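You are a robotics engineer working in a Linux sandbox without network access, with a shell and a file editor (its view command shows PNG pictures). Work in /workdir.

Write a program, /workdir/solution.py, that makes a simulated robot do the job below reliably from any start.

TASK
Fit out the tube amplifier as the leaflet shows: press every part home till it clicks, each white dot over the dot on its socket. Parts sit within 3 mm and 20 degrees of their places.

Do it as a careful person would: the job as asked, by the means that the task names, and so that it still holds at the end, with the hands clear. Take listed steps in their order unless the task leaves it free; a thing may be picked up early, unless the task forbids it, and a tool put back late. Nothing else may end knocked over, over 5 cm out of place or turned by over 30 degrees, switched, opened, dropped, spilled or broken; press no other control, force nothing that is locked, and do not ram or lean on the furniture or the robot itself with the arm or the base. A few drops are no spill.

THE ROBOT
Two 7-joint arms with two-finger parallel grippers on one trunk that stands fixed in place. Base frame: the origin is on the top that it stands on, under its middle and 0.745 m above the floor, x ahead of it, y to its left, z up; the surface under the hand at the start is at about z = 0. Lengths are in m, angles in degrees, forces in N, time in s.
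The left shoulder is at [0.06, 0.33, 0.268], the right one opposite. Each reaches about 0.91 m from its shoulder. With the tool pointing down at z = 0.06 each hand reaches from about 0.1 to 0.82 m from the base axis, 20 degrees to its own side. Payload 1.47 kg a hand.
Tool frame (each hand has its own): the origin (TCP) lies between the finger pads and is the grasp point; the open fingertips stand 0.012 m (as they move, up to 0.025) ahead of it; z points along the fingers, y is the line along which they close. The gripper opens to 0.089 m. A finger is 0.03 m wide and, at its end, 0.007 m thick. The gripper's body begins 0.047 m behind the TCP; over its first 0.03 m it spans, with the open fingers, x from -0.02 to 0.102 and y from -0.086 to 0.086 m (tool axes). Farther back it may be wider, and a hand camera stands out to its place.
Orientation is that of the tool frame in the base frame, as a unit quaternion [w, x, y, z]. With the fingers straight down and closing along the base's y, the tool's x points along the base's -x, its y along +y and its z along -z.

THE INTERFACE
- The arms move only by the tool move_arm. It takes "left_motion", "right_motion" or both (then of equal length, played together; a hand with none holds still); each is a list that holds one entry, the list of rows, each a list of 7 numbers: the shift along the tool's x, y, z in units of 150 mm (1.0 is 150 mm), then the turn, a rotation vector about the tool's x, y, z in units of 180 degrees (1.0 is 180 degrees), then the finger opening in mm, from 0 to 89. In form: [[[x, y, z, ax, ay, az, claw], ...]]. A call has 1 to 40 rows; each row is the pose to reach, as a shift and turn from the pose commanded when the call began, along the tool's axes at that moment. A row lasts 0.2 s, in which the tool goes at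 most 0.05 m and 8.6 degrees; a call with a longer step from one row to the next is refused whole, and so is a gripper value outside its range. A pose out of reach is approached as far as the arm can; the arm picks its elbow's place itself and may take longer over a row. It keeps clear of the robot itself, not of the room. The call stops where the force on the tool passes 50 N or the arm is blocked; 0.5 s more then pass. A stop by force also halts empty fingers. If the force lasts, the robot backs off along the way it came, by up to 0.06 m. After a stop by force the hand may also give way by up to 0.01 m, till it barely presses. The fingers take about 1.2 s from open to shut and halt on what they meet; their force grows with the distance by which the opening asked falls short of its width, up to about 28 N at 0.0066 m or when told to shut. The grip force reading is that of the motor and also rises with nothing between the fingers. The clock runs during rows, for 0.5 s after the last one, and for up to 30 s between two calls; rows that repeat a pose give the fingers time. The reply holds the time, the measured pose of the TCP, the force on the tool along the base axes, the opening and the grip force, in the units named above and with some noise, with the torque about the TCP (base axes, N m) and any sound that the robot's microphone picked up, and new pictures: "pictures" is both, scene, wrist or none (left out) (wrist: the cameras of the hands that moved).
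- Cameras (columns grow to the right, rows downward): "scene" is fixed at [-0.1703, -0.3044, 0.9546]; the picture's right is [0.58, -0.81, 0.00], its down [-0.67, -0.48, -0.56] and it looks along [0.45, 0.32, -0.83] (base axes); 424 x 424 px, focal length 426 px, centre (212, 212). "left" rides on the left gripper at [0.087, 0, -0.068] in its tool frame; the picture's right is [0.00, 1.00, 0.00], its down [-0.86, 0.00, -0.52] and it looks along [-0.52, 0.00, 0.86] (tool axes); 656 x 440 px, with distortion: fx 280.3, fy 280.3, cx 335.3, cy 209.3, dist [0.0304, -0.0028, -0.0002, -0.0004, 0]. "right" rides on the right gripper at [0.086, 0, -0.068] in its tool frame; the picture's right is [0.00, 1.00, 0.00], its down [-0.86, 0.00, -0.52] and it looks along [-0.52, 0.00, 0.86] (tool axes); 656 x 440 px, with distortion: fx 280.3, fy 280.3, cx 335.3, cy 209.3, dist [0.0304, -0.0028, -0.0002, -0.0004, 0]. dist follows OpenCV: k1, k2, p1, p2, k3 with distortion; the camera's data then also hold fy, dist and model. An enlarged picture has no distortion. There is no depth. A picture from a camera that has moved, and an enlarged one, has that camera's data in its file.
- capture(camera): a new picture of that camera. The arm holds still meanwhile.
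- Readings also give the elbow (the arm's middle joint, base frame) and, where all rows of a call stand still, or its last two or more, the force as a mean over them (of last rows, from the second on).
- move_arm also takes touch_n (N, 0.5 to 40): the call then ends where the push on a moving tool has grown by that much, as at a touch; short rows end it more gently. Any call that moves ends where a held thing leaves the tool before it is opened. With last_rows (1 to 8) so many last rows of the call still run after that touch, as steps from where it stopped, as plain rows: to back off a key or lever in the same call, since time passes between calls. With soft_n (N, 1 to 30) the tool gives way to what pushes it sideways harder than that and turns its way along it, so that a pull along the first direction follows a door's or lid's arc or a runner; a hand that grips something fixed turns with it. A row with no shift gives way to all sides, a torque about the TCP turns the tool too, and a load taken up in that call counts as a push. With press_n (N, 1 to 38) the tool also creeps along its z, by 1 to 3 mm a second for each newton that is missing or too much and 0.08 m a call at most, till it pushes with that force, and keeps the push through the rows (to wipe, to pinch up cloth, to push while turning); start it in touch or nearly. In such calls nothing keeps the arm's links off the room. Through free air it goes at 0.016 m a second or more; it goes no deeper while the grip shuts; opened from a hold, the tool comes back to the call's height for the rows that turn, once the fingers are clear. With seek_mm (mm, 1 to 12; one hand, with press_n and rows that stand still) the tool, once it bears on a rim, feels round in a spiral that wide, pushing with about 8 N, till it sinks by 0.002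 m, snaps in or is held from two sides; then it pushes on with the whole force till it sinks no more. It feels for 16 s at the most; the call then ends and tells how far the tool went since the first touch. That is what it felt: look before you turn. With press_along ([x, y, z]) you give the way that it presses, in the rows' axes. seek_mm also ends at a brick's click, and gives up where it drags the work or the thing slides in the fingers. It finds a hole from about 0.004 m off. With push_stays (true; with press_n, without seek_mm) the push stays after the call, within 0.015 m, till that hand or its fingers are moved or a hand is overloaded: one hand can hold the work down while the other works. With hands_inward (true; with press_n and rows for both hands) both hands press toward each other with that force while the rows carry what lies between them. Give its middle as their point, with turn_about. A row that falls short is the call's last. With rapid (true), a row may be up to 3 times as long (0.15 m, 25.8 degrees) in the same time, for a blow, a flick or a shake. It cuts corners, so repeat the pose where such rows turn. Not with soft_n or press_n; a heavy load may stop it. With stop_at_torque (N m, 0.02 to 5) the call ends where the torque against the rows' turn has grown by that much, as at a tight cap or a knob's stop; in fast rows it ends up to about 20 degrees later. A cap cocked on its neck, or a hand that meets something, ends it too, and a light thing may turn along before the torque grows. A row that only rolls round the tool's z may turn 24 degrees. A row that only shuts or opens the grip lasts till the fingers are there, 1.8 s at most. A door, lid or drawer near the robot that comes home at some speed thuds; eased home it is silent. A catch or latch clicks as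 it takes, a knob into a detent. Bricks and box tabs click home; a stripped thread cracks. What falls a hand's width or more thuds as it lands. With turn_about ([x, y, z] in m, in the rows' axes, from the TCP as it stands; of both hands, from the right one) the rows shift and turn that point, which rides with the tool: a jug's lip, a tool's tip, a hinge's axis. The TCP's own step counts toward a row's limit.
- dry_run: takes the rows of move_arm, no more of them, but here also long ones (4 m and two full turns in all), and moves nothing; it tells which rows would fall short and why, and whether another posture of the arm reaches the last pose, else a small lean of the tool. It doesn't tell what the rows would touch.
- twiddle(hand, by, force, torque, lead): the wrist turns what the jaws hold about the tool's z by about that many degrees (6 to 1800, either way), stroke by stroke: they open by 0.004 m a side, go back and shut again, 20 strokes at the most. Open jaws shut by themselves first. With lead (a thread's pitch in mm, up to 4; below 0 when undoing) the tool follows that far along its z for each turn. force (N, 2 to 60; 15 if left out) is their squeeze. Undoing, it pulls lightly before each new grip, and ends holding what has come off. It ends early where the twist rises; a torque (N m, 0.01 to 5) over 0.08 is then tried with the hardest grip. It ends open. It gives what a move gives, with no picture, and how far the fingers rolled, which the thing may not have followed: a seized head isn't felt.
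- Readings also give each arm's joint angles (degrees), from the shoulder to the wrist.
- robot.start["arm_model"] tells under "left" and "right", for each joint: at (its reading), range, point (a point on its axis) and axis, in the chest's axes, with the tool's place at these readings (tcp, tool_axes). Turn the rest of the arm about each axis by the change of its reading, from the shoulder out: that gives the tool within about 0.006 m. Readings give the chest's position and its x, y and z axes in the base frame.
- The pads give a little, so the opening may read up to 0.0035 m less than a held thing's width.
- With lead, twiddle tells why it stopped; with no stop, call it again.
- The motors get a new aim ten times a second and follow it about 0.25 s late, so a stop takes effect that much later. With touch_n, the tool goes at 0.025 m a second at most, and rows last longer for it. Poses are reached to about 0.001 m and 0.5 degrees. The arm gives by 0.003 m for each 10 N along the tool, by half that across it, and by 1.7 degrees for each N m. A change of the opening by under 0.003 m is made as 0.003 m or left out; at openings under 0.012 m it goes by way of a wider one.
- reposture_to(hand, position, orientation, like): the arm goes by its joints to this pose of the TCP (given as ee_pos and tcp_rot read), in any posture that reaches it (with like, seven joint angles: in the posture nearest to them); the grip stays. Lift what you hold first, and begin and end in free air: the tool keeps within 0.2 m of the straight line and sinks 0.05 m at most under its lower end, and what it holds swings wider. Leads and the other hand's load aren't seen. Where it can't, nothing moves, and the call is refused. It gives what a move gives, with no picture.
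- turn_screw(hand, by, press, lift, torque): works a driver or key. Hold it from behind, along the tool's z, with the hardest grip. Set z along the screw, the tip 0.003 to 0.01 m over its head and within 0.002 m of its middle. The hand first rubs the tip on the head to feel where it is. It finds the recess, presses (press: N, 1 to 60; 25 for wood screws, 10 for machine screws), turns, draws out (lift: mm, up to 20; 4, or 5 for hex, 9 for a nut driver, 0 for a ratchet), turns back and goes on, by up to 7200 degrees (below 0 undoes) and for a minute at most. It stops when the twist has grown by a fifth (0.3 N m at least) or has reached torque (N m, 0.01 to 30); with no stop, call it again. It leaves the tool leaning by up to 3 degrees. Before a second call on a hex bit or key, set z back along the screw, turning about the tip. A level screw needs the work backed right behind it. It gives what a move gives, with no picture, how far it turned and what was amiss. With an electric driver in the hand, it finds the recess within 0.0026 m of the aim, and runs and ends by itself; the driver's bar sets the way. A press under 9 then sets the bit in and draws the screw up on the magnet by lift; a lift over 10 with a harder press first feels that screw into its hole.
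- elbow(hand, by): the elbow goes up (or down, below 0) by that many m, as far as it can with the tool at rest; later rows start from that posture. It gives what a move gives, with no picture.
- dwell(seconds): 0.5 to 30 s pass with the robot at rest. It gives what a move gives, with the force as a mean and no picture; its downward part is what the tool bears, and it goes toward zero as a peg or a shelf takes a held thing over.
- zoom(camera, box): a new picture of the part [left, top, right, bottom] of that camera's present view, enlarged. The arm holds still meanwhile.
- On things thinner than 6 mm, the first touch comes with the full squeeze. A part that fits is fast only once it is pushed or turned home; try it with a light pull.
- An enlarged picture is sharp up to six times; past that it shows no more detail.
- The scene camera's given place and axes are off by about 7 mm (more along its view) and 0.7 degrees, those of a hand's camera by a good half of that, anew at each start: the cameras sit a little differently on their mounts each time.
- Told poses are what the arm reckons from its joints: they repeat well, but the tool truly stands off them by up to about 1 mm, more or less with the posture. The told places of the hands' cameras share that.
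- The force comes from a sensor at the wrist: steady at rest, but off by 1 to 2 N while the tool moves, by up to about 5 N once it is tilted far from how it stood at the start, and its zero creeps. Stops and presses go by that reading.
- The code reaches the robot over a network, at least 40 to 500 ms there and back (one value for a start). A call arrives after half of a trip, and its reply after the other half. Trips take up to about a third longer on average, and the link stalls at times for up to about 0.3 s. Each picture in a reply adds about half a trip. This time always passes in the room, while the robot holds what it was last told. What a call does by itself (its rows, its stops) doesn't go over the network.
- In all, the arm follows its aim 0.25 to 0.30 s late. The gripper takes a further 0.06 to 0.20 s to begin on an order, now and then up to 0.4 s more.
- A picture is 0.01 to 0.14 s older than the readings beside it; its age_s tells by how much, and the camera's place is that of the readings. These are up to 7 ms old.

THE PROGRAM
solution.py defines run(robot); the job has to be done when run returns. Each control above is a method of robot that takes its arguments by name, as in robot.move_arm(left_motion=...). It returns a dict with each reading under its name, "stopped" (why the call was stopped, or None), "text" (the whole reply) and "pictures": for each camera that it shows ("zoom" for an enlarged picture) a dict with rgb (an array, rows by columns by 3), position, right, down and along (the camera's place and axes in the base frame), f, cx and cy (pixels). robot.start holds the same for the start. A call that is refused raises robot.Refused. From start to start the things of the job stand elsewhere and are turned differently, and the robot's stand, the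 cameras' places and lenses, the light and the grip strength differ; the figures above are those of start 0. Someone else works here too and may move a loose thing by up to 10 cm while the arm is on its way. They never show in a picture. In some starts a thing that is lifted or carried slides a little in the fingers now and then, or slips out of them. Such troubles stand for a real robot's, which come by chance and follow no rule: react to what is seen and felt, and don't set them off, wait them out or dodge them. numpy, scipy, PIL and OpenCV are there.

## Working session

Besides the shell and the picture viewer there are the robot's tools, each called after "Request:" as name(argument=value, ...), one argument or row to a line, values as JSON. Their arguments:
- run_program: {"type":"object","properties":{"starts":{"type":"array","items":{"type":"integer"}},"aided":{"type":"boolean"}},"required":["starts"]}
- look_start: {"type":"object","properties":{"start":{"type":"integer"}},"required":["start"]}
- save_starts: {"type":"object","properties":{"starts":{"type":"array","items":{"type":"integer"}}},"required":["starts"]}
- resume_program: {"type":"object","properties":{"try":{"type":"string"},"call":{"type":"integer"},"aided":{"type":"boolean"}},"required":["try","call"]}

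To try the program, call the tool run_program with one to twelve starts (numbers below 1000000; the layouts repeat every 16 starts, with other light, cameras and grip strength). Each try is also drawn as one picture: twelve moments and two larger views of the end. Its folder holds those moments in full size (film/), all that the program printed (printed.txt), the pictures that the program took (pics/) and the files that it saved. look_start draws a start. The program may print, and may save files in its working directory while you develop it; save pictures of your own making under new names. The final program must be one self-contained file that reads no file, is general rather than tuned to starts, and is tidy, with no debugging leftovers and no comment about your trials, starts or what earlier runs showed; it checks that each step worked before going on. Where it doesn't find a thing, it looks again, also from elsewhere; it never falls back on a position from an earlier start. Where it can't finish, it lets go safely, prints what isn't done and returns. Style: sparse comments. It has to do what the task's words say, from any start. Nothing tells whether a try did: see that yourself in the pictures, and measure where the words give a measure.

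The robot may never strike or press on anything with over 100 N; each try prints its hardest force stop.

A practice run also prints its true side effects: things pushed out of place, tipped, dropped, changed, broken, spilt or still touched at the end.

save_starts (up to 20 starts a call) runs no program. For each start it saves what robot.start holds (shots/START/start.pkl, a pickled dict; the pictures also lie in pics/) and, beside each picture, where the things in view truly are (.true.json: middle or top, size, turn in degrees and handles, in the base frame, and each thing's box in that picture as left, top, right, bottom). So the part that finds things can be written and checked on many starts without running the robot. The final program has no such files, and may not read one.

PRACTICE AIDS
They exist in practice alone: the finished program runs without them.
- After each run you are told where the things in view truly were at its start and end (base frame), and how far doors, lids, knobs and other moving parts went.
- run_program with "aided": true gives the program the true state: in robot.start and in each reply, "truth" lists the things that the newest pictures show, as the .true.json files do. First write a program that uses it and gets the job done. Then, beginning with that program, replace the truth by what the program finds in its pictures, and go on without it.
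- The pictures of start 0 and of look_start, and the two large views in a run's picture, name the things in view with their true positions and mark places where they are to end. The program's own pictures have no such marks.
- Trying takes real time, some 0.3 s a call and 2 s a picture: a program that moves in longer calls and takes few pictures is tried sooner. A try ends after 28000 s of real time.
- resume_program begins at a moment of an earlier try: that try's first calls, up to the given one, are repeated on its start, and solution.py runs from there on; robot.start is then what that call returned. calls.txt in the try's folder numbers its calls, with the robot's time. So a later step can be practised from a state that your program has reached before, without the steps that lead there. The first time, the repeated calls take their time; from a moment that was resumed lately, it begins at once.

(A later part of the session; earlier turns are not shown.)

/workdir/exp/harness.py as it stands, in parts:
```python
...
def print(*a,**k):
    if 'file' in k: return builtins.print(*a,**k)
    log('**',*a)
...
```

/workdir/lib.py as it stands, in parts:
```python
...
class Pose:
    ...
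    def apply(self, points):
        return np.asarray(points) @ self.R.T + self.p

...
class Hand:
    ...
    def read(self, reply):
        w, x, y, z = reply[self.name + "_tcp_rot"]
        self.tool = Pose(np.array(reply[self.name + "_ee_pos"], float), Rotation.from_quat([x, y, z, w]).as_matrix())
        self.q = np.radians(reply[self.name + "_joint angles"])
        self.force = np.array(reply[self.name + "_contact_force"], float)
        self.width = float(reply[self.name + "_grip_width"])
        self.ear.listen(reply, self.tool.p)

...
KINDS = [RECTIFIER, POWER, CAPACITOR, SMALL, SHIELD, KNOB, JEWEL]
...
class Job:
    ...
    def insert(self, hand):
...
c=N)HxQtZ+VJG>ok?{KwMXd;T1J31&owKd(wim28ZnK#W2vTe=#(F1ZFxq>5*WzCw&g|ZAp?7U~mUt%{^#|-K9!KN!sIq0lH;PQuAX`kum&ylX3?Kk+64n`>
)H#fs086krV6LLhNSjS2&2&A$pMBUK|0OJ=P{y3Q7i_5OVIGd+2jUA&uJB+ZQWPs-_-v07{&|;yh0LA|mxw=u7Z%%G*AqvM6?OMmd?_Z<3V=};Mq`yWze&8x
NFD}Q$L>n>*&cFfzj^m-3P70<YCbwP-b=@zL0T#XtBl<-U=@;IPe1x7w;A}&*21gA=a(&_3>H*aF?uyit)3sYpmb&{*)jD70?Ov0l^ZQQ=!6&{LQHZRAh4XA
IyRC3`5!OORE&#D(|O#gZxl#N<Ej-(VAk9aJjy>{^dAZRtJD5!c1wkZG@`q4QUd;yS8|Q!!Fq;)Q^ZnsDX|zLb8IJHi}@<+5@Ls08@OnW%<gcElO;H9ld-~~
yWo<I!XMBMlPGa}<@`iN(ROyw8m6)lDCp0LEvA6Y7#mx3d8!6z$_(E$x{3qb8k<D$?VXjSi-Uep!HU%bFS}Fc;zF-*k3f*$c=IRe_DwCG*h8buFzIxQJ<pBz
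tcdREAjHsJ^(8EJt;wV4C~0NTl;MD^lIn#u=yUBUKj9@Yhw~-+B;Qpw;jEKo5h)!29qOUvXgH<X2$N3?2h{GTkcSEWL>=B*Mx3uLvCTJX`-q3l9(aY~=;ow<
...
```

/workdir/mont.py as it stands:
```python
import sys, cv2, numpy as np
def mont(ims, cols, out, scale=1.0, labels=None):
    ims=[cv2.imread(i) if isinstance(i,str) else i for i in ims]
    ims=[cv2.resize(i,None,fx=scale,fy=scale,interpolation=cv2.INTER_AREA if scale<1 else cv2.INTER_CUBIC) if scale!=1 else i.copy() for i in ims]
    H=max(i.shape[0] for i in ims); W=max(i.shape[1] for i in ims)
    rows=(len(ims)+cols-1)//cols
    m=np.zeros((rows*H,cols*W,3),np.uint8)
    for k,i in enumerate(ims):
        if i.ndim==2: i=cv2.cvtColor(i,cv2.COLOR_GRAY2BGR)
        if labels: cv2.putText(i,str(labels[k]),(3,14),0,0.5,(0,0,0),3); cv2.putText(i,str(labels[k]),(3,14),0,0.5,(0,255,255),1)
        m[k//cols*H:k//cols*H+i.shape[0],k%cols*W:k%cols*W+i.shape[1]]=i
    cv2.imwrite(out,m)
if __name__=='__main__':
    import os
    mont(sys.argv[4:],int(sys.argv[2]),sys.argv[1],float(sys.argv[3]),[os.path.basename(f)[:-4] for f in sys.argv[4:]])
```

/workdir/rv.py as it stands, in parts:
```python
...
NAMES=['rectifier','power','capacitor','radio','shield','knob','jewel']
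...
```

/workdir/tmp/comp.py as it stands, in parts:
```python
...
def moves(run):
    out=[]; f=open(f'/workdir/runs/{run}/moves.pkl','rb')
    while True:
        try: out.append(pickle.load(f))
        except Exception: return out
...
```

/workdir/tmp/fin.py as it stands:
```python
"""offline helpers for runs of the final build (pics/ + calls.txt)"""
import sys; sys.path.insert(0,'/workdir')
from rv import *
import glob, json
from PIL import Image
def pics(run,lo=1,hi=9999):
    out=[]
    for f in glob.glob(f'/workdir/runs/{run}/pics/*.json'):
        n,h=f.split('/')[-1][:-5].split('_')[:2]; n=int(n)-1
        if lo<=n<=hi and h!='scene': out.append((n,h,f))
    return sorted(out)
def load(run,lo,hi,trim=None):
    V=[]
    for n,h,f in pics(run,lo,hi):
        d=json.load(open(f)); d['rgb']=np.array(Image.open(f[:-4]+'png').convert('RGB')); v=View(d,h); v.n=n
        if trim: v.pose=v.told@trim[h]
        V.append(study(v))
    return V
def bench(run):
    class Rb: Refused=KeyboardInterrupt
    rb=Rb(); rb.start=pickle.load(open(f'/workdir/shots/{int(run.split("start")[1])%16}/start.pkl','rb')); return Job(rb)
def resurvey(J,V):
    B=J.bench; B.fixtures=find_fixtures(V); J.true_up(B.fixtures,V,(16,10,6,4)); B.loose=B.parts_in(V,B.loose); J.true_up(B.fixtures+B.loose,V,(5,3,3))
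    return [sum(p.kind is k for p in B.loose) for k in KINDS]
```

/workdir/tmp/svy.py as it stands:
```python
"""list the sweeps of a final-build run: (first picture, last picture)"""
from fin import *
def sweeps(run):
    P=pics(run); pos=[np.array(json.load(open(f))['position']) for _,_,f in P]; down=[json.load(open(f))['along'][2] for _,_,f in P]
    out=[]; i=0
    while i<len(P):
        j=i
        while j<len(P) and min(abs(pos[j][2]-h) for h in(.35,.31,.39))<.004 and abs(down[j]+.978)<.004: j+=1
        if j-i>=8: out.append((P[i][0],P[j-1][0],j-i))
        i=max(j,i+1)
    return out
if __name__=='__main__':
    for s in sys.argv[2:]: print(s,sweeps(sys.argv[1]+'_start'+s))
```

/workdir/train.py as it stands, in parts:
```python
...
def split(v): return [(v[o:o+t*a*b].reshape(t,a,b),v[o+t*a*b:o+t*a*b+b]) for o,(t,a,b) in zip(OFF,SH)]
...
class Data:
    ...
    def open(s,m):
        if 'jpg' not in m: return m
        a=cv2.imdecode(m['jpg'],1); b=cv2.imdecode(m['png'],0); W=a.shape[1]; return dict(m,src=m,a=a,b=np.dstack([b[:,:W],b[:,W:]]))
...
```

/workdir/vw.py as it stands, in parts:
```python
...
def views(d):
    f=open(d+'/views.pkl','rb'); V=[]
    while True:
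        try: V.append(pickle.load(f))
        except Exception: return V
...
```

Request:
run_program(
  starts=[208,209,210,211,212,213,214,215,216,221,222,223],
)

```text
start 208: the program ran to its end; ended at 1693 s after 1207 calls; force stops 0; side effects: none; picture: runs/042_start208/film.png
truly, at the start (base frame, m): tube amplifier chassis middle [0.297, 0.159, 0.059], turned 177.0 degrees; black power tube middle [0.42, 0.554, 0.06], turned -82.0 degrees; black power tube middle [0.37, 0.578, 0.024], turned 15.0 degrees; black power tube middle [0.42, 0.422, 0.06], turned -60.0 degrees; black power tube middle [0.263, 0.341, 0.026], turned -132.0 degrees; brown rectifier tube middle [0.266, 0.47, 0.029], turned 137.0 degrees; blue capacitor middle [0.276, 0.557, 0.026], turned 54.0 degrees; blue capacitor middle [0.36, 0.291, 0.016], turned -73.0 degrees; small radio tube middle [0.347, -0.285, 0.02], turned -171.0 degrees; tube shield middle [0.331, -0.05, 0.024], turned -7.0 degrees; small radio tube middle [0.367, -0.119, 0.021], turned 121.0 degrees; tube shield middle [0.464, -0.132, 0.024], turned 8.0 degrees; small radio tube middle [0.285, -0.13, 0.021], turned 150.0 degrees; tube shield middle [0.572, -0.269, 0.014], turned 2.0 degrees; amplifier knob middle [0.22, -0.156, 0.019], turned -129.0 degrees; amplifier knob middle [0.271, -0.028, 0.019], turned -24.0 degrees
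truly, at the end (base frame, m): tube amplifier chassis middle [0.297, 0.159, 0.059], turned 177.0 degrees; black power tube middle [0.241, 0.155, 0.094], turned 176.0 degrees; black power tube middle [0.353, 0.148, 0.094], turned 179.0 degrees; black power tube middle [0.404, 0.145, 0.094], turned 176.0 degrees; black power tube middle [0.189, 0.158, 0.094], turned 179.0 degrees; brown rectifier tube middle [0.297, 0.151, 0.099], turned 174.0 degrees; blue capacitor middle [0.41, 0.197, 0.082], turned 175.0 degrees; blue capacitor middle [0.19, 0.21, 0.082], turned -173.0 degrees; tube shield middle [0.245, 0.203, 0.077], turned -158.0 degrees; tube shield middle [0.3, 0.199, 0.077], turned -166.0 degrees; tube shield middle [0.354, 0.196, 0.077], turned -170.0 degrees; amplifier knob middle [0.302, 0.241, 0.057], turned 15.0 degrees; amplifier knob middle [0.357, 0.238, 0.057], turned 31.0 degrees; amplifier knob middle [0.247, 0.245, 0.057], turned 32.0 degrees; pilot lamp jewel middle [0.192, 0.251, 0.057], turned 142.0 degrees; first tube amplifier parts board middle [0.335, 0.455, 0.011], turned -90.0 degrees
Setback: the dot of the capacitor does not show
Setback: the right hand stopped short
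Every part is pressed home.

start 209: the program ran to its end; ended at 1805 s after 1443 calls; force stops 0; side effects: ta can1 on the floor; picture: runs/042_start209/film.png
truly, at the start (base frame, m): tube amplifier chassis middle [0.282, 0.137, 0.059], turned -91.0 degrees; black power tube middle [0.577, 0.525, 0.016], turned -179.0 degrees; black power tube middle [0.42, 0.488, 0.06], turned -115.0 degrees; black power tube middle [0.417, 0.38, 0.037], turned 90.0 degrees; black power tube middle [0.501, 0.392, 0.017], turned -23.0 degrees; brown rectifier tube middle [0.295, 0.356, 0.029], turned 11.0 degrees; blue capacitor middle [0.335, 0.535, 0.048], turned -68.0 degrees; blue capacitor middle [0.289, 0.521, 0.026], turned 20.0 degrees; small radio tube middle [0.306, -0.19, 0.021], turned -176.0 degrees; tube shield middle [0.569, -0.201, 0.014], turned 179.0 degrees; small radio tube middle [0.459, -0.003, 0.011], turned -1.0 degrees; tube shield middle [0.347, -0.109, 0.024], turned -55.0 degrees; small radio tube middle [0.39, -0.118, 0.021], turned 180.0 degrees; tube shield middle [0.344, -0.26, 0.024], turned -56.0 degrees; amplifier knob middle [0.227, -0.135, 0.019], turned -179.0 degrees; amplifier knob middle [0.276, -0.126, 0.019], turned 169.0 degrees
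truly, at the end (base frame, m): tube amplifier chassis middle [0.282, 0.137, 0.059], turned -91.0 degrees; black power tube middle [0.288, 0.029, 0.094], turned -87.0 degrees; black power tube middle [0.291, 0.245, 0.094], turned -93.0 degrees; black power tube middle [0.29, 0.193, 0.094], turned -94.0 degrees; black power tube middle [0.289, 0.081, 0.094], turned -91.0 degrees; brown rectifier tube middle [0.29, 0.137, 0.099], turned -93.0 degrees; blue capacitor middle [0.236, 0.028, 0.082], turned -94.0 degrees; small radio tube middle [0.306, -0.19, 0.021], turned -176.0 degrees; tube shield middle [0.569, -0.201, 0.014], turned 179.0 degrees; small radio tube middle [0.459, -0.003, 0.011], turned -1.0 degrees; tube shield middle [0.347, -0.109, 0.024], turned -55.0 degrees; small radio tube middle [0.39, -0.118, 0.021], turned 180.0 degrees; tube shield middle [0.344, -0.26, 0.024], turned -56.0 degrees; amplifier knob middle [0.185, -0.283, 0.014], turned 148.0 degrees; pilot lamp jewel middle [0.172, 0.508, 0.009], turned -54.0 degrees; first tube amplifier parts board middle [0.336, 0.455, 0.011], turned -90.0 degrees
Setback: the capacitor slipped out of the fingers
Setback: no loose capacitor is in sight
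Setback: no loose capacitor is in sight
Setback: no loose capacitor is in sight
Setback: no loose capacitor is in sight
Setback: no loose capacitor is in sight
Setback: no loose capacitor is in sight
Setback: no loose capacitor is in sight
Setback: no loose capacitor is in sight
Setback: no loose capacitor is in sight
Setback: no loose capacitor is in sight
Setback: no loose capacitor is in sight
Setback: no loose capacitor is in sight
Not pressed home: capacitor, small tube, small tube, small tube, shield, shield, shield, knob, knob, knob, pilot jewel

start 210: the program ran to its end; ended at 1838 s after 1332 calls; force stops 0; side effects: none; picture: runs/042_start210/film.png
truly, at the start (base frame, m): tube amplifier chassis middle [0.315, -0.05, 0.059], turned -90.0 degrees; black power tube middle [0.416, 0.376, 0.06], turned -80.0 degrees; black power tube middle [0.414, 0.257, 0.036], turned 95.0 degrees; black power tube middle [0.322, 0.148, 0.026], turned 90.0 degrees; black power tube middle [0.28, 0.224, 0.026], turned -167.0 degrees; brown rectifier tube middle [0.524, 0.284, 0.019], turned -18.0 degrees; blue capacitor middle [0.549, 0.186, 0.017], turned 141.0 degrees; blue capacitor middle [0.267, 0.344, 0.027], turned 118.0 degrees; small radio tube middle [0.456, -0.297, 0.02], turned -151.0 degrees; tube shield middle [0.289, -0.229, 0.024], turned 108.0 degrees; small radio tube middle [0.422, -0.23, 0.02], turned -127.0 degrees; tube shield middle [0.293, -0.304, 0.024], turned 98.0 degrees; small radio tube middle [0.466, -0.247, 0.02], turned 33.0 degrees; tube shield middle [0.336, -0.356, 0.024], turned 104.0 degrees; amplifier knob middle [0.198, -0.245, 0.019], turned -147.0 degrees; amplifier knob middle [0.229, -0.317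, 0.019], turned -21.0 degrees
truly, at the end (base frame, m): tube amplifier chassis middle [0.315, -0.05, 0.059], turned -90.0 degrees; black power tube middle [0.323, -0.158, 0.094], turned -93.0 degrees; black power tube middle [0.323, 0.058, 0.094], turned -91.0 degrees; black power tube middle [0.323, 0.006, 0.094], turned -87.0 degrees; black power tube middle [0.323, -0.106, 0.094], turned -83.0 degrees; brown rectifier tube middle [0.323, -0.05, 0.099], turned -92.0 degrees; blue capacitor middle [0.271, -0.16, 0.082], turned -91.0 degrees; blue capacitor middle [0.271, 0.06, 0.082], turned -86.0 degrees; small radio tube middle [0.275, -0.105, 0.077], turned 91.0 degrees; tube shield middle [0.275, 0.005, 0.077], turned 48.0 degrees; small radio tube middle [0.275, -0.05, 0.077], turned 85.0 degrees; tube shield middle [0.275, -0.105, 0.077], turned 37.0 degrees; small radio tube middle [0.275, 0.005, 0.077], turned 74.0 degrees; tube shield middle [0.275, -0.05, 0.077], turned -179.0 degrees; amplifier knob middle [0.233, -0.105, 0.057], turned -122.0 degrees; amplifier knob middle [0.233, 0.005, 0.057], turned -144.0 degrees
Setback: the power tube sits askew in the fingers
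Setback: the capacitor slides off its socket
Setback: a part has come loose at the shield
Setback: the fingers met something beside the knob
Every part is pressed home.

start 211: the program ran to its end; ended at 1788 s after 1299 calls; force stops 0; side effects: none; picture: runs/042_start211/film.png
truly, at the start (base frame, m): tube amplifier chassis middle [0.309, 0.107, 0.059], turned 8.0 degrees; black power tube middle [0.457, 0.534, 0.025], turned 142.0 degrees; black power tube middle [0.469, 0.44, 0.025], turned 144.0 degrees; black power tube middle [0.42, 0.372, 0.06], turned -60.0 degrees; black power tube middle [0.416, 0.304, 0.037], turned -86.0 degrees; brown rectifier tube middle [0.287, 0.419, 0.029], turned -29.0 degrees; blue capacitor middle [0.377, 0.433, 0.027], turned 174.0 degrees; blue capacitor middle [0.293, 0.289, 0.027], turned 56.0 degrees; small radio tube middle [0.319, -0.316, 0.021], turned 69.0 degrees; tube shield middle [0.396, -0.061, 0.019], turned -150.0 degrees; small radio tube middle [0.484, -0.145, 0.017], turned 39.0 degrees; tube shield middle [0.299, -0.213, 0.024], turned -67.0 degrees; small radio tube middle [0.317, -0.272, 0.021], turned 128.0 degrees; tube shield middle [0.364, -0.25, 0.024], turned 172.0 degrees; amplifier knob middle [0.176, -0.189, 0.009], turned -145.0 degrees; amplifier knob middle [0.216, -0.072, 0.012], turned 0.0 degrees
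truly, at the end (base frame, m): tube amplifier chassis middle [0.309, 0.107, 0.059], turned 8.0 degrees; black power tube middle [0.201, 0.1, 0.094], turned 6.0 degrees; black power tube middle [0.364, 0.123, 0.094], turned 5.0 degrees; black power tube middle [0.415, 0.131, 0.094], turned 12.0 degrees; black power tube middle [0.253, 0.107, 0.094], turned 9.0 degrees; brown rectifier tube middle [0.308, 0.115, 0.099], turned 12.0 degrees; blue capacitor middle [0.207, 0.047, 0.082], turned 16.0 degrees; blue capacitor middle [0.425, 0.08, 0.082], turned 7.0 degrees; small radio tube middle [0.37, 0.076, 0.077], turned 167.0 degrees; tube shield middle [0.315, 0.068, 0.077], turned 35.0 degrees; tube shield middle [0.37, 0.076, 0.077], turned -156.0 degrees; tube shield middle [0.261, 0.06, 0.077], turned 81.0 degrees; amplifier knob middle [0.267, 0.018, 0.057], turned 132.0 degrees; amplifier knob middle [0.376, 0.034, 0.057], turned 132.0 degrees; amplifier knob middle [0.321, 0.026, 0.057], turned 85.0 degrees; pilot lamp jewel middle [0.431, 0.039, 0.057], turned 29.0 degrees
Setback: the power tube sits askew in the fingers
Every part is pressed home.

start 212: the program ran to its end; ended at 2192 s after 1348 calls; force stops 0; side effects: none; picture: runs/042_start212/film.png
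truly, at the start (base frame, m): tube amplifier chassis middle [0.21, 0.125, 0.059], turned -174.0 degrees; black power tube middle [0.411, 0.505, 0.026], turned -177.0 degrees; black power tube middle [0.365, 0.433, 0.06], turned -117.0 degrees; black power tube middle [0.502, 0.42, 0.016], turned -168.0 degrees; black power tube middle [0.36, 0.301, 0.06], turned -98.0 degrees; brown rectifier tube middle [0.231, 0.431, 0.029], turned -159.0 degrees; blue capacitor middle [0.306, 0.632, 0.017], turned -101.0 degrees; blue capacitor middle [0.224, 0.332, 0.027], turned 164.0 degrees; small radio tube middle [0.419, -0.138, 0.02], turned -180.0 degrees; tube shield middle [0.244, -0.179, 0.024], turned -162.0 degrees; small radio tube middle [0.292, 0.01, 0.01], turned 95.0 degrees; tube shield middle [0.321, -0.302, 0.024], turned -38.0 degrees; small radio tube middle [0.31, -0.204, 0.02], turned 167.0 degrees; tube shield middle [0.249, -0.333, 0.024], turned 22.0 degrees; amplifier knob middle [0.128, -0.11, 0.012], turned 109.0 degrees; amplifier knob middle [0.175, -0.205, 0.019], turned 177.0 degrees
truly, at the end (base frame, m): tube amplifier chassis middle [0.21, 0.125, 0.059], turned -174.0 degrees; black power tube middle [0.267, 0.123, 0.094], turned -175.0 degrees; black power tube middle [0.103, 0.105, 0.094], turned -174.0 degrees; black power tube middle [0.155, 0.111, 0.094], turned 178.0 degrees; black power tube middle [0.318, 0.129, 0.094], turned -177.0 degrees; brown rectifier tube middle [0.211, 0.117, 0.099], turned -176.0 degrees; blue capacitor middle [0.315, 0.181, 0.082], turned 180.0 degrees; blue capacitor middle [0.096, 0.157, 0.082], turned 177.0 degrees; tube shield middle [0.26, 0.171, 0.077], turned -132.0 degrees; tube shield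 middle [0.206, 0.165, 0.077], turned -179.0 degrees; tube shield middle [0.151, 0.159, 0.077], turned 56.0 degrees; amplifier knob middle [0.201, 0.206, 0.057], turned -158.0 degrees; amplifier knob middle [0.256, 0.212, 0.057], turned 124.0 degrees; amplifier knob middle [0.147, 0.201, 0.057], turned -53.0 degrees; pilot lamp jewel middle [0.092, 0.198, 0.057], turned -159.0 degrees; first tube amplifier parts board middle [0.279, 0.403, 0.011], turned -92.0 degrees
Setback: the power tube has moved
Setback: the fingers did not close on the small tube as they should
Setback: the small tube is not where it was
Every part is pressed home.

start 213: the program ran to its end; ended at 1763 s after 1219 calls; force stops 0; side effects: none; picture: runs/042_start213/film.png
truly, at the start (base frame, m): tube amplifier chassis middle [0.295, 0.149, 0.059], turned -92.0 degrees; black power tube middle [0.505, 0.511, 0.017], turned -99.0 degrees; black power tube middle [0.572, 0.417, 0.016], turned -10.0 degrees; black power tube middle [0.31, 0.326, 0.026], turned 86.0 degrees; black power tube middle [0.33, 0.453, 0.036], turned 83.0 degrees; brown rectifier tube middle [0.254, 0.401, 0.029], turned 167.0 degrees; blue capacitor middle [0.239, 0.554, 0.027], turned 173.0 degrees; blue capacitor middle [0.462, 0.248, 0.016], turned 114.0 degrees; small radio tube middle [0.54, -0.162, 0.011], turned -172.0 degrees; tube shield middle [0.358, -0.034, 0.024], turned 61.0 degrees; small radio tube middle [0.292, -0.13, 0.021], turned 122.0 degrees; tube shield middle [0.477, -0.112, 0.023], turned 69.0 degrees; small radio tube middle [0.456, -0.063, 0.02], turned -8.0 degrees; tube shield middle [0.377, -0.109, 0.024], turned 14.0 degrees; amplifier knob middle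 [0.248, -0.03, 0.019], turned -109.0 degrees; amplifier knob middle [0.152, -0.081, 0.009], turned 97.0 degrees
truly, at the end (base frame, m): tube amplifier chassis middle [0.295, 0.149, 0.059], turned -92.0 degrees; black power tube middle [0.301, 0.093, 0.094], turned -92.0 degrees; black power tube middle [0.306, 0.257, 0.094], turned -94.0 degrees; black power tube middle [0.305, 0.205, 0.094], turned -92.0 degrees; black power tube middle [0.3, 0.041, 0.094], turned -94.0 degrees; brown rectifier tube middle [0.303, 0.149, 0.099], turned -90.0 degrees; blue capacitor middle [0.254, 0.26, 0.082], turned -92.0 degrees; blue capacitor middle [0.248, 0.04, 0.082], turned -91.0 degrees; small radio tube middle [0.256, 0.205, 0.077], turned 78.0 degrees; tube shield middle [0.253, 0.095, 0.077], turned -134.0 degrees; small radio tube middle [0.255, 0.15, 0.077], turned -79.0 degrees; tube shield middle [0.255, 0.15, 0.077], turned 53.0 degrees; small radio tube middle [0.253, 0.095, 0.077], turned -38.0 degrees; tube shield middle [0.257, 0.205, 0.077], turned 85.0 degrees; amplifier knob middle [0.215, 0.206, 0.057], turned -29.0 degrees; amplifier knob middle [0.211, 0.096, 0.057], turned -14.0 degrees
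Every part is pressed home.

start 214: the program ran to its end; ended at 1853 s after 1287 calls; force stops 0; side effects: none; picture: runs/042_start214/film.png
truly, at the start (base frame, m): tube amplifier chassis middle [0.283, 0.053, 0.059], turned -92.0 degrees; black power tube middle [0.367, 0.46, 0.06], turned -85.0 degrees; black power tube middle [0.556, 0.287, 0.016], turned -15.0 degrees; black power tube middle [0.318, 0.294, 0.058], turned -47.0 degrees; black power tube middle [0.459, 0.17, 0.016], turned -88.0 degrees; brown rectifier tube middle [0.493, 0.427, 0.019], turned 155.0 degrees; blue capacitor middle [0.281, 0.445, 0.048], turned -71.0 degrees; blue capacitor middle [0.509, 0.316, 0.016], turned -42.0 degrees; small radio tube middle [0.36, -0.112, 0.017], turned 54.0 degrees; tube shield middle [0.46, -0.222, 0.024], turned -5.0 degrees; small radio tube middle [0.49, -0.31, 0.015], turned -45.0 degrees; tube shield middle [0.378, -0.278, 0.024], turned 12.0 degrees; small radio tube middle [0.469, -0.154, 0.02], turned 80.0 degrees; tube shield middle [0.31, -0.31, 0.024], turned -4.0 degrees; amplifier knob middle [0.237, -0.141, 0.019], turned 31.0 degrees; amplifier knob middle [0.162, -0.256, 0.009], turned -44.0 degrees
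truly, at the end (base frame, m): tube amplifier chassis middle [0.283, 0.053, 0.059], turned -92.0 degrees; black power tube middle [0.294, 0.161, 0.094], turned -89.0 degrees; black power tube middle [0.289, -0.003, 0.094], turned -93.0 degrees; black power tube middle [0.288, -0.055, 0.094], turned -85.0 degrees; black power tube middle [0.292, 0.109, 0.094], turned -87.0 degrees; brown rectifier tube middle [0.291, 0.053, 0.099], turned -98.0 degrees; blue capacitor middle [0.242, 0.164, 0.082], turned -89.0 degrees; blue capacitor middle [0.236, -0.056, 0.082], turned -89.0 degrees; small radio tube middle [0.241, -0.001, 0.077], turned 41.0 degrees; tube shield middle [0.241, -0.001, 0.077], turned 69.0 degrees; small radio tube middle [0.244, 0.109, 0.077], turned -22.0 degrees; tube shield middle [0.243, 0.054, 0.077], turned 66.0 degrees; small radio tube middle [0.243, 0.054, 0.077], turned -177.0 degrees; tube shield middle [0.244, 0.109, 0.077], turned 90.0 degrees; amplifier knob middle [0.201, 0.055, 0.057], turned -63.0 degrees; amplifier knob middle [0.202, 0.11, 0.057], turned -117.0 degrees
Setback: the small tube sits askew in the fingers
Setback: the small tube sits askew in the fingers
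Setback: the small tube sits askew in the fingers
Every part is pressed home.

start 215: the program ran to its end; ended at 2186 s after 1257 calls; force stops 0; side effects: none; picture: runs/042_start215/film.png
truly, at the start (base frame, m): tube amplifier chassis middle [0.238, 0.006, 0.059], turned -89.0 degrees; black power tube middle [0.528, 0.298, 0.016], turned -1.0 degrees; black power tube middle [0.245, 0.348, 0.026], turned -5.0 degrees; black power tube middle [0.33, 0.238, 0.026], turned -6.0 degrees; black power tube middle [0.222, 0.42, 0.026], turned 111.0 degrees; brown rectifier tube middle [0.362, 0.519, 0.019], turned -124.0 degrees; blue capacitor middle [0.439, 0.393, 0.024], turned 1.0 degrees; blue capacitor middle [0.269, 0.178, 0.027], turned 92.0 degrees; small radio tube middle [0.294, -0.162, 0.017], turned 122.0 degrees; tube shield middle [0.474, -0.306, 0.014], turned -11.0 degrees; small radio tube middle [0.349, -0.158, 0.016], turned 49.0 degrees; tube shield middle [0.439, -0.414, 0.021], turned -1.0 degrees; small radio tube middle [0.251, -0.282, 0.02], turned -169.0 degrees; tube shield middle [0.281, -0.341, 0.024], turned -177.0 degrees; amplifier knob middle [0.22, -0.226, 0.019], turned 139.0 degrees; amplifier knob middle [0.174, -0.233, 0.019], turned -72.0 degrees
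truly, at the end (base frame, m): tube amplifier chassis middle [0.238, 0.006, 0.059], turned -89.0 degrees; black power tube middle [0.247, -0.102, 0.094], turned -92.0 degrees; black power tube middle [0.245, 0.062, 0.094], turned -91.0 degrees; black power tube middle [0.246, -0.05, 0.094], turned -92.0 degrees; black power tube middle [0.245, 0.114, 0.094], turned -90.0 degrees; brown rectifier tube middle [0.246, 0.006, 0.099], turned -90.0 degrees; blue capacitor middle [0.195, -0.105, 0.082], turned -88.0 degrees; blue capacitor middle [0.193, 0.115, 0.082], turned -92.0 degrees; small radio tube middle [0.198, -0.05, 0.077], turned -77.0 degrees; tube shield middle [0.197, 0.06, 0.077], turned -60.0 degrees; small radio tube middle [0.197, 0.06, 0.077], turned 88.0 degrees; tube shield middle [0.198, -0.05, 0.077], turned 132.0 degrees; small radio tube middle [0.198, 0.005, 0.077], turned -84.0 degrees; tube shield middle [0.198, 0.005, 0.077], turned -174.0 degrees; amplifier knob middle [0.156, 0.005, 0.057], turned 3.0 degrees; amplifier knob middle [0.156, -0.05, 0.057], turned -30.0 degrees
Setback: the right hand has no clear way to its goal
Setback: the right hand has no clear way to its goal
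Setback: the right hand has no clear way to its goal
Every part is pressed home.

start 216: the program ran to its end; ended at 2077 s after 1426 calls; force stops 0; side effects: none; picture: runs/042_start216/film.png
truly, at the start (base frame, m): tube amplifier chassis middle [0.206, -0.033, 0.059], turned 180.0 degrees; black power tube middle [0.369, 0.317, 0.037], turned -96.0 degrees; black power tube middle [0.366, 0.157, 0.06], turned -98.0 degrees; brown rectifier tube middle [0.18, 0.268, 0.029], turned -89.0 degrees; blue capacitor middle [0.228, 0.375, 0.027], turned -109.0 degrees; blue capacitor middle [0.387, 0.065, 0.017], turned -99.0 degrees; small radio tube middle [0.34, -0.351, 0.021], turned -1.0 degrees; tube shield middle [0.416, -0.465, 0.024], turned 108.0 degrees; small radio tube middle [0.273, -0.159, 0.011], turned -56.0 degrees; small radio tube middle [0.253, -0.341, 0.02], turned -23.0 degrees; tube shield middle [0.249, -0.455, 0.024], turned -114.0 degrees; amplifier knob middle [0.178, -0.291, 0.019], turned -113.0 degrees; amplifier knob middle [0.18, -0.345, 0.019], turned -177.0 degrees; amplifier knob middle [0.171, -0.469, 0.019], turned 34.0 degrees; tube amplifier leaflet middle [0.545, -0.05, 0.133], turned -90.0 degrees; second tube amplifier parts board middle [0.288, -0.354, 0.011], turned -90.0 degrees
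truly, at the end (base frame, m): tube amplifier chassis middle [0.206, -0.033, 0.059], turned 180.0 degrees; black power tube middle [0.098, -0.041, 0.094], turned -179.0 degrees; black power tube middle [0.262, -0.042, 0.094], turned 177.0 degrees; black power tube middle [0.15, -0.041, 0.094], turned 179.0 degrees; black power tube middle [0.314, -0.042, 0.094], turned -177.0 degrees; brown rectifier tube middle [0.206, -0.041, 0.099], turned -178.0 degrees; blue capacitor middle [0.316, 0.01, 0.082], turned -179.0 degrees; blue capacitor middle [0.096, 0.011, 0.082], turned -176.0 degrees; small radio tube middle [0.261, 0.006, 0.077], turned -154.0 degrees; tube shield middle [0.206, 0.007, 0.077], turned 147.0 degrees; small radio tube middle [0.151, 0.007, 0.077], turned -153.0 degrees; tube shield middle [0.151, 0.007, 0.077], turned 153.0 degrees; small radio tube middle [0.206, 0.007, 0.077], turned -158.0 degrees; tube shield middle [0.261, 0.006, 0.077], turned 143.0 degrees; second tube amplifier parts board middle [0.288, -0.354, 0.011], turned -90.0 degrees
Setback: the right hand has no clear way to its goal
Setback: the right hand has no clear way to its goal
Setback: the right hand has no clear way to its goal
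Setback: the right hand has no clear way to its goal
Setback: the right hand has no clear way to its goal
Setback: the right hand has no clear way to its goal
Setback: the fingers met something beside the power tube
Setback: the shield sits askew in the fingers
Setback: the right hand has no clear way to its goal
Every part is pressed home.

start 221: the program ran to its end; ended at 1684 s after 1147 calls; force stops 0; side effects: none; picture: runs/042_start221/film.png
truly, at the start (base frame, m): tube amplifier chassis middle [0.332, 0.12, 0.059], turned 175.0 degrees; black power tube middle [0.42, 0.504, 0.06], turned -82.0 degrees; black power tube middle [0.578, 0.433, 0.016], turned 146.0 degrees; black power tube middle [0.388, 0.257, 0.022], turned 16.0 degrees; black power tube middle [0.42, 0.306, 0.06], turned -96.0 degrees; brown rectifier tube middle [0.338, 0.375, 0.04], turned 115.0 degrees; blue capacitor middle [0.33, 0.535, 0.027], turned -102.0 degrees; blue capacitor middle [0.286, 0.288, 0.026], turned 40.0 degrees; small radio tube middle [0.378, -0.159, 0.02], turned -145.0 degrees; tube shield middle [0.333, -0.329, 0.024], turned 87.0 degrees; small radio tube middle [0.367, -0.067, 0.017], turned 58.0 degrees; tube shield middle [0.452, -0.287, 0.024], turned -177.0 degrees; small radio tube middle [0.38, -0.311, 0.02], turned 175.0 degrees; tube shield middle [0.319, -0.19, 0.024], turned -140.0 degrees; amplifier knob middle [0.211, -0.11, 0.019], turned 37.0 degrees; amplifier knob middle [0.216, -0.169, 0.019], turned -22.0 degrees
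truly, at the end (base frame, m): tube amplifier chassis middle [0.331, 0.12, 0.059], turned 175.0 degrees; black power tube middle [0.438, 0.102, 0.094], turned 175.0 degrees; black power tube middle [0.223, 0.122, 0.094], turned 176.0 degrees; black power tube middle [0.275, 0.117, 0.094], turned 172.0 degrees; black power tube middle [0.387, 0.107, 0.094], turned 174.0 degrees; brown rectifier tube middle [0.331, 0.112, 0.099], turned 173.0 degrees; blue capacitor middle [0.445, 0.153, 0.082], turned 171.0 degrees; blue capacitor middle [0.226, 0.173, 0.082], turned 171.0 degrees; tube shield middle [0.28, 0.165, 0.077], turned -130.0 degrees; tube shield middle [0.335, 0.16, 0.077], turned 155.0 degrees; tube shield middle [0.39, 0.155, 0.077], turned 128.0 degrees; amplifier knob middle [0.284, 0.207, 0.057], turned -123.0 degrees; amplifier knob middle [0.394, 0.197, 0.057], turned -76.0 degrees; amplifier knob middle [0.339, 0.202, 0.057], turned -35.0 degrees; pilot lamp jewel middle [0.23, 0.215, 0.057], turned 26.0 degrees; first tube amplifier parts board middle [0.335, 0.405, 0.011], turned -90.0 degrees
Setback: the power tube sits askew in the fingers
Setback: the fingers did not close on the knob as they should
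Setback: the knob is not where it was
Every part is pressed home.

start 222: the program ran to its end; ended at 1846 s after 1290 calls; force stops 0; side effects: none; picture: runs/042_start222/film.png
truly, at the start (base frame, m): tube amplifier chassis middle [0.321, 0.044, 0.059], turned 2.0 degrees; black power tube middle [0.578, 0.445, 0.016], turned -1.0 degrees; black power tube middle [0.382, 0.389, 0.026], turned 30.0 degrees; black power tube middle [0.548, 0.285, 0.016], turned 164.0 degrees; black power tube middle [0.268, 0.466, 0.025], turned -167.0 degrees; brown rectifier tube middle [0.287, 0.264, 0.029], turned 10.0 degrees; blue capacitor middle [0.331, 0.483, 0.026], turned -84.0 degrees; blue capacitor middle [0.343, 0.167, 0.016], turned 92.0 degrees; small radio tube middle [0.335, -0.083, 0.011], turned 79.0 degrees; tube shield middle [0.313, -0.166, 0.024], turned -2.0 degrees; small radio tube middle [0.373, -0.285, 0.021], turned -5.0 degrees; tube shield middle [0.426, -0.128, 0.024], turned -110.0 degrees; small radio tube middle [0.366, -0.219, 0.021], turned 174.0 degrees; tube shield middle [0.473, -0.283, 0.024], turned -45.0 degrees; amplifier knob middle [0.221, -0.185, 0.019], turned -161.0 degrees; amplifier knob middle [0.156, -0.2, 0.009], turned -85.0 degrees
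truly, at the end (base frame, m): tube amplifier chassis middle [0.321, 0.044, 0.059], turned 2.0 degrees; black power tube middle [0.429, 0.057, 0.094], turned 5.0 degrees; black power tube middle [0.377, 0.055, 0.094], turned 2.0 degrees; black power tube middle [0.265, 0.05, 0.094], turned 2.0 degrees; black power tube middle [0.213, 0.048, 0.094], turned 1.0 degrees; brown rectifier tube middle [0.321, 0.052, 0.099], turned 5.0 degrees; blue capacitor middle [0.433, 0.005, 0.082], turned 3.0 degrees; blue capacitor middle [0.213, -0.004, 0.082], turned -1.0 degrees; tube shield middle [0.378, 0.007, 0.077], turned -153.0 degrees; tube shield middle [0.323, 0.004, 0.077], turned -125.0 degrees; tube shield middle [0.268, 0.002, 0.077], turned 127.0 degrees; amplifier knob middle [0.27, -0.04, 0.057], turned 165.0 degrees; amplifier knob middle [0.325, -0.038, 0.057], turned -54.0 degrees; amplifier knob middle [0.38, -0.035, 0.057], turned 175.0 degrees; pilot lamp jewel middle [0.435, -0.036, 0.057], turned -3.0 degrees; first tube amplifier parts board middle [0.335, 0.355, 0.011], turned -90.0 degrees
Setback: the power tube is not where it was
Setback: no loose power tube is in sight
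Setback: the knob has moved
Setback: the knob is not where it was
Every part is pressed home.

start 223: the program ran to its end; ended at 1859 s after 1174 calls; force stops 0; side effects: none; picture: runs/042_start223/film.png
truly, at the start (base frame, m): tube amplifier chassis middle [0.254, -0.048, 0.059], turned -156.0 degrees; black power tube middle [0.564, 0.234, 0.016], turned -10.0 degrees; black power tube middle [0.379, 0.238, 0.025], turned -3.0 degrees; black power tube middle [0.567, 0.36, 0.016], turned -136.0 degrees; black power tube middle [0.281, 0.274, 0.025], turned -22.0 degrees; brown rectifier tube middle [0.389, 0.518, 0.019], turned 89.0 degrees; blue capacitor middle [0.274, 0.366, 0.026], turned 168.0 degrees; blue capacitor middle [0.276, 0.209, 0.026], turned -78.0 degrees; small radio tube middle [0.336, -0.32, 0.021], turned -95.0 degrees; tube shield middle [0.307, -0.262, 0.024], turned -62.0 degrees; small radio tube middle [0.468, -0.408, 0.02], turned -179.0 degrees; tube shield middle [0.541, -0.293, 0.014], turned -171.0 degrees; small radio tube middle [0.378, -0.193, 0.011], turned -82.0 degrees; tube shield middle [0.363, -0.448, 0.024], turned -176.0 degrees; amplifier knob middle [0.255, -0.325, 0.019], turned 66.0 degrees; amplifier knob middle [0.184, -0.284, 0.013], turned 116.0 degrees
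truly, at the end (base frame, m): tube amplifier chassis middle [0.254, -0.048, 0.059], turned -155.0 degrees; black power tube middle [0.356, -0.01, 0.094], turned -152.0 degrees; black power tube middle [0.308, -0.032, 0.094], turned -153.0 degrees; black power tube middle [0.159, -0.1, 0.094], turned -151.0 degrees; black power tube middle [0.206, -0.079, 0.094], turned -155.0 degrees; brown rectifier tube middle [0.257, -0.055, 0.099], turned -151.0 degrees; blue capacitor middle [0.136, -0.054, 0.082], turned -152.0 degrees; blue capacitor middle [0.336, 0.038, 0.082], turned -152.0 degrees; small radio tube middle [0.188, -0.034, 0.077], turned 104.0 degrees; tube shield middle [0.287, 0.011, 0.077], turned 150.0 degrees; small radio tube middle [0.287, 0.011, 0.077], turned 169.0 degrees; tube shield middle [0.187, -0.034, 0.077], turned -160.0 degrees; small radio tube middle [0.237, -0.012, 0.077], turned -79.0 degrees; tube shield middle [0.237, -0.012, 0.077], turned -175.0 degrees; amplifier knob middle [0.22, 0.027, 0.057], turned -103.0 degrees; amplifier knob middle [0.27, 0.049, 0.057], turned -7.0 degrees
Every part is pressed home.
```

```bash
cd /workdir; export OMP_NUM_THREADS=1; python3 tmp/svy.py 042 209; python3 - <<'E'
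import sys; sys.path.insert(0,'tmp')
from fin import *
from svy import sweeps
np.set_printoptions(precision=3,suppress=True)
run='042_start209'; S=sweeps(run); n0=S[1][0]
calls=[l.split() for l in open(f'runs/{run}/calls.txt')]
print([' '.join(c[:2]+[c[3][0]]) for c in calls[n0-32:n0+2]])
P=[p for p in pics(run) if p[0]<n0][-4:]
for n,h,f in P: d=json.load(open(f)); print(n,h,d['position'],d['along'])
ims=[np.array(Image.open(f[:-4]+'png').convert('RGB')) for _,_,f in P]
Image.fromarray(np.vstack([np.hstack(ims[:2]),np.hstack(ims[2:])])).save('tmp/o.png')
E
ls runs/042_start209/film
```

```text
209 [(3, 44, 18), (425, 501, 34), (574, 1508, 413)]
['394 531.2 r', '395 531.5 c', '396 533.0 r', '397 533.1 c', '398 536.0 r', '399 538.3 r', '400 539.8 m', '401 539.9 c', '402 541.5 r', '403 541.5 c', '404 542.9 r', '405 542.9 c', '406 545.2 r', '407 545.3 c', '408 547.0 r', '409 547.0 c', '410 549.2 r', '411 549.2 c', '412 551.5 r', '413 551.6 c', '414 552.6 m', '415 554.7 r', '416 555.9 m', '417 556.0 c', '418 558.0 r', '419 559.4 r', '420 559.5 c', '421 566.0 r', '422 566.1 c', '423 568.2 r', '424 568.3 c', '425 570.3 r', '426 570.4 c', '427 572.4 r']
383 right [0.3384, 0.1193, 0.3326] [-0.2966, 0.4313, -0.8521]
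410 left [0.2574, 0.5802, 0.2573] [0.4995, -0.2885, -0.8169]
412 left [0.414, 0.5817, 0.2578] [-0.496, -0.2875, -0.8194]
416 left [0.4074, 0.5839, 0.2092] [-0.4311, -0.2904, -0.8543]
00_0s.png
01_55s.png
02_104s.png
03_172s.png
04_269s.png
05_421s.png
06_650s.png
07_802s.png
08_996s.png
09_1236s.png
10_1520s.png
11_1805s.png
```

View /workdir/tmp/o.png

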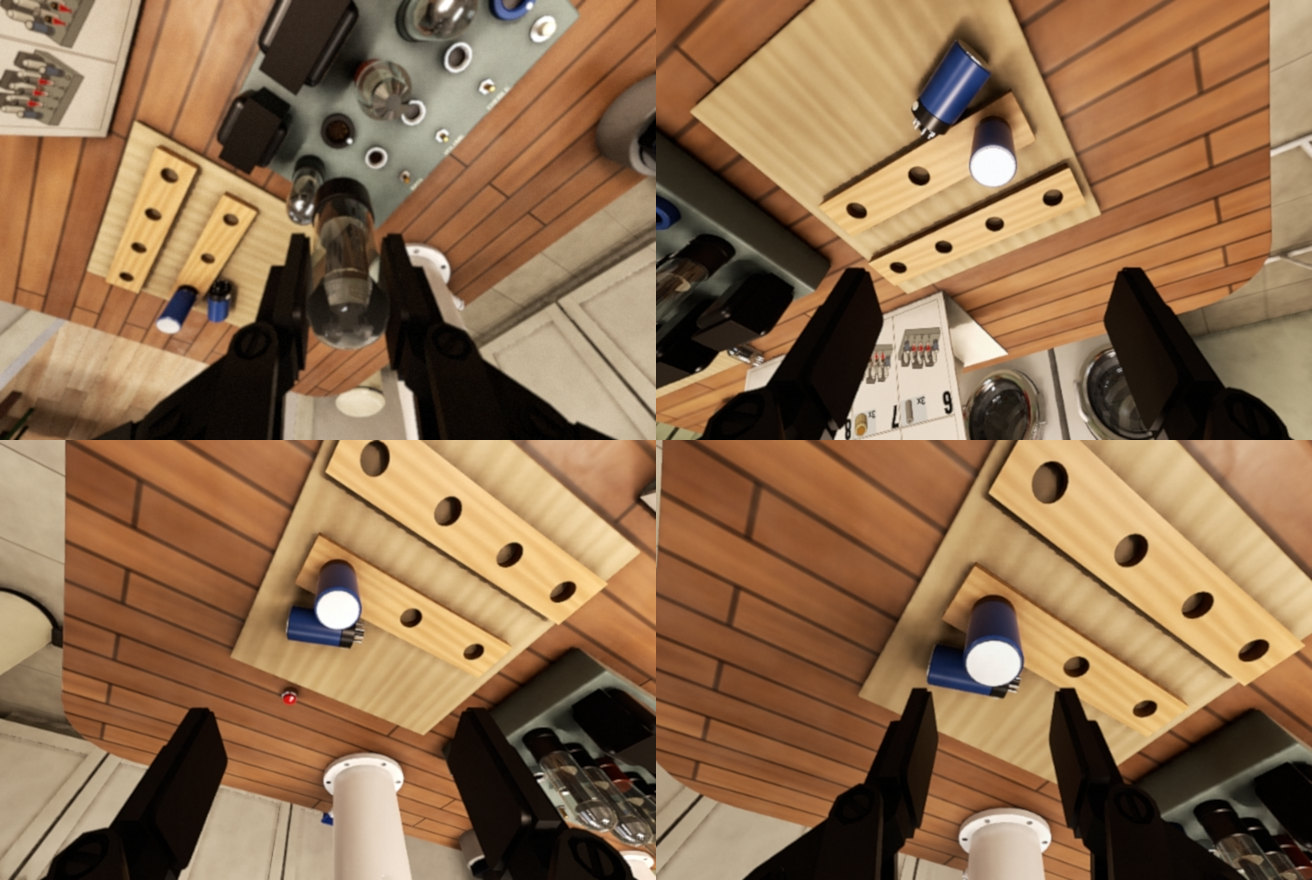

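View /workdir/runs/042_start209/film.png

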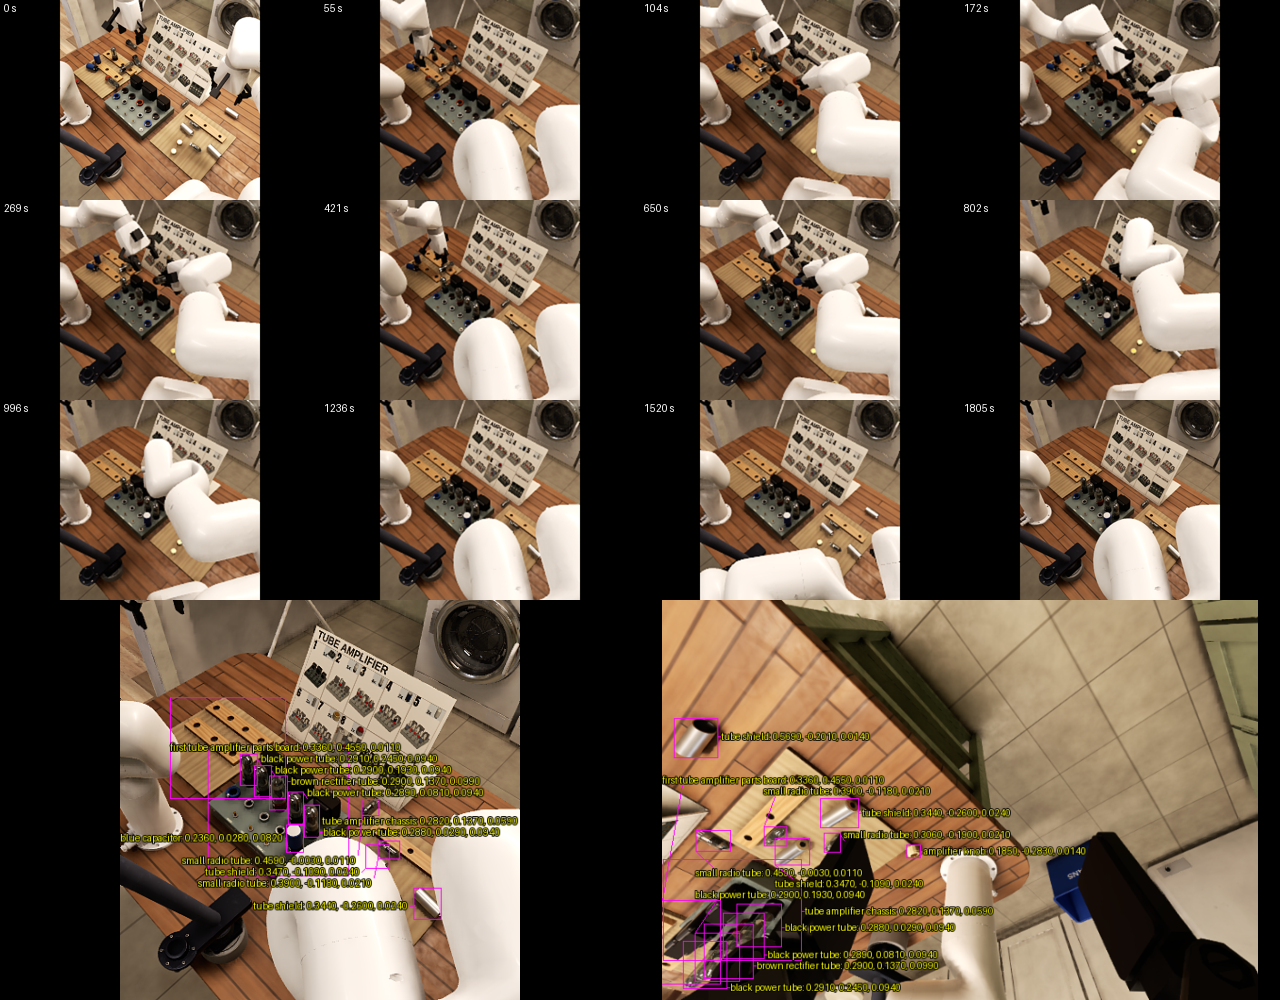

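```bash
cd /workdir; export OMP_NUM_THREADS=1; python3 - <<'E'
calls=[l.split() for l in open('runs/042_start209/calls.txt')]
print(' '.join(c[0]+c[3][0]+':'+c[1] for c in calls[416:440]))
calls=[l.split() for l in open('runs/042_start209/calls.txt')]
t=''.join(c[3][0] for c in calls); i=t.find('rcrcrcrcrcrcrcrc',100); print(i,t[i-40:i+10]); print(' '.join(c[0]+c[3][0]+':'+c[1] for c in calls[i-22:i+2]))
E
cat > tmp/drops.py <<'E'
import sys; sys.path.insert(0,'/workdir')
from rv import *
import glob,re
np.set_printoptions(precision=0,suppress=True,linewidth=200)
def stream(f):
    f=open(f,'rb')
    while True:
        try: yield pickle.load(f)
        except Exception: return
for d in sorted(glob.glob('/workdir/runs/0[34][0-9]_start*')):
    try: L=open(d+'/log.txt').read().split('\n')
    except FileNotFoundError: continue
    ev=[(int(l[1:].split()[0]),re.search('the (.*) slipped',l)[1]) for l in L if 'slipped out' in l]
    if not ev or not glob.glob(d+'/moves.pkl'): continue
    M=list(stream(d+'/moves.pkl')); V=[(r['n'],r['truth']) for r in stream(d+'/views.pkl')]
    for n,name in ev:
        m=[m for m in M if m['n']<=n and m['held']][-1]; k=KINDS[m['held'][0]-8]; key=NAMES[k.label-8]
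        w,x,y,z=m['rot']; P=Pose(np.array(m['p']),Rotation.from_quat([x,y,z,w]).as_matrix())@Pose(*m['held'][1]); mid=P.apply(Z*k.length/2)
        get=lambda T:[np.array(t['centre']) for t in T if key in t['name'] and 'board' not in t['name']]
        before=[c for a,T in V if a<m['n']-4 and a>m['n']-200 for c in get(T)]
        after=[c for a,T in V if n+12<a<n+45 for c in get(T)]
        new=[c for c in after if not before or min(np.linalg.norm(c-b) for b in before)>.004]
        e=min(new,key=lambda c:np.linalg.norm(c-mid)) if new else None
        print(d[-12:],n,name[:9].ljust(9),'fell at',mid*1000,'ended',None if e is None else e*1000,'' if e is None else 'moved %.0f'%(1000*np.linalg.norm((e-mid)[:2])))
E
python3 tmp/drops.py
```

```text
417c:556.0 418r:558.0 419r:559.4 420c:559.5 421r:566.0 422c:566.1 423r:568.2 424c:568.3 425r:570.3 426c:570.4 427r:572.4 428c:572.5 429r:574.1 430c:574.1 431r:576.2 432c:576.3 433r:578.0 434c:578.0 435r:580.0 436c:580.1 437r:582.1 438r:584.6 439c:584.6 440r:586.1
418 mmrmcrcrcrcrcrcrcrcrrmcrcrcrcrcrcrcmrmcrrcrcrcrcrc
397c:533.1 398r:536.0 399r:538.3 400m:539.8 401c:539.9 402r:541.5 403c:541.5 404r:542.9 405c:542.9 406r:545.2 407c:545.3 408r:547.0 409c:547.0 410r:549.2 411c:549.2 412r:551.5 413c:551.6 414m:552.6 415r:554.7 416m:555.9 417c:556.0 418r:558.0 419r:559.4 420c:559.5
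034_start129 175 power tub fell at [511. 186. 285.] ended [453.  29.  16.] moved 167
034_start131 396 capacitor fell at [292. 286. 144.] ended [201. 232.  17.] moved 106
034_start132 770 capacitor fell at [ 299. -278.  185.] ended [ 247. -270.   27.] moved 53
034_start135 1327 knob      fell at [462.  80. 265.] ended [423. 135.   9.] moved 68
034_start143 993 knob      fell at [ 327. -260.  178.] ended [ 288. -305.   19.] moved 60
037_start145 645 small tub fell at [461.  -3.  35.] ended [466.  17.  11.] moved 21
037_start146 54 rectifier fell at [523. 283. 178.] ended [535. 231.  19.] moved 54
037_start146 759 capacitor fell at [550. 185. 199.] ended [582. 210.  17.] moved 41
037_start146 1509 knob      fell at [497. 151. 241.] ended [315. 103.  12.] moved 188
037_start148 972 shield    fell at [ 320. -301.  165.] ended [ 224. -248.   24.] moved 110
037_start157 259 power tub fell at [579. 434. 156.] ended [572. 404.  16.] moved 30
037_start157 535 capacitor fell at [409. 326. 216.] ended [397. 244.  17.] moved 83
038_start170 511 capacitor fell at [329. 343.  48.] ended None Traceback (most recent call last):
  File "/workdir/tmp/drops.py", line 13, in <module>
    ev=[(int(l[1:].split()[0]),re.search('the (.*) slipped',l)[1]) for l in L if 'slipped out' in l]
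         ~~~^^^^^^^^^^^^^^^^^^
ValueError: invalid literal for int() with base 10: 'raise'
```

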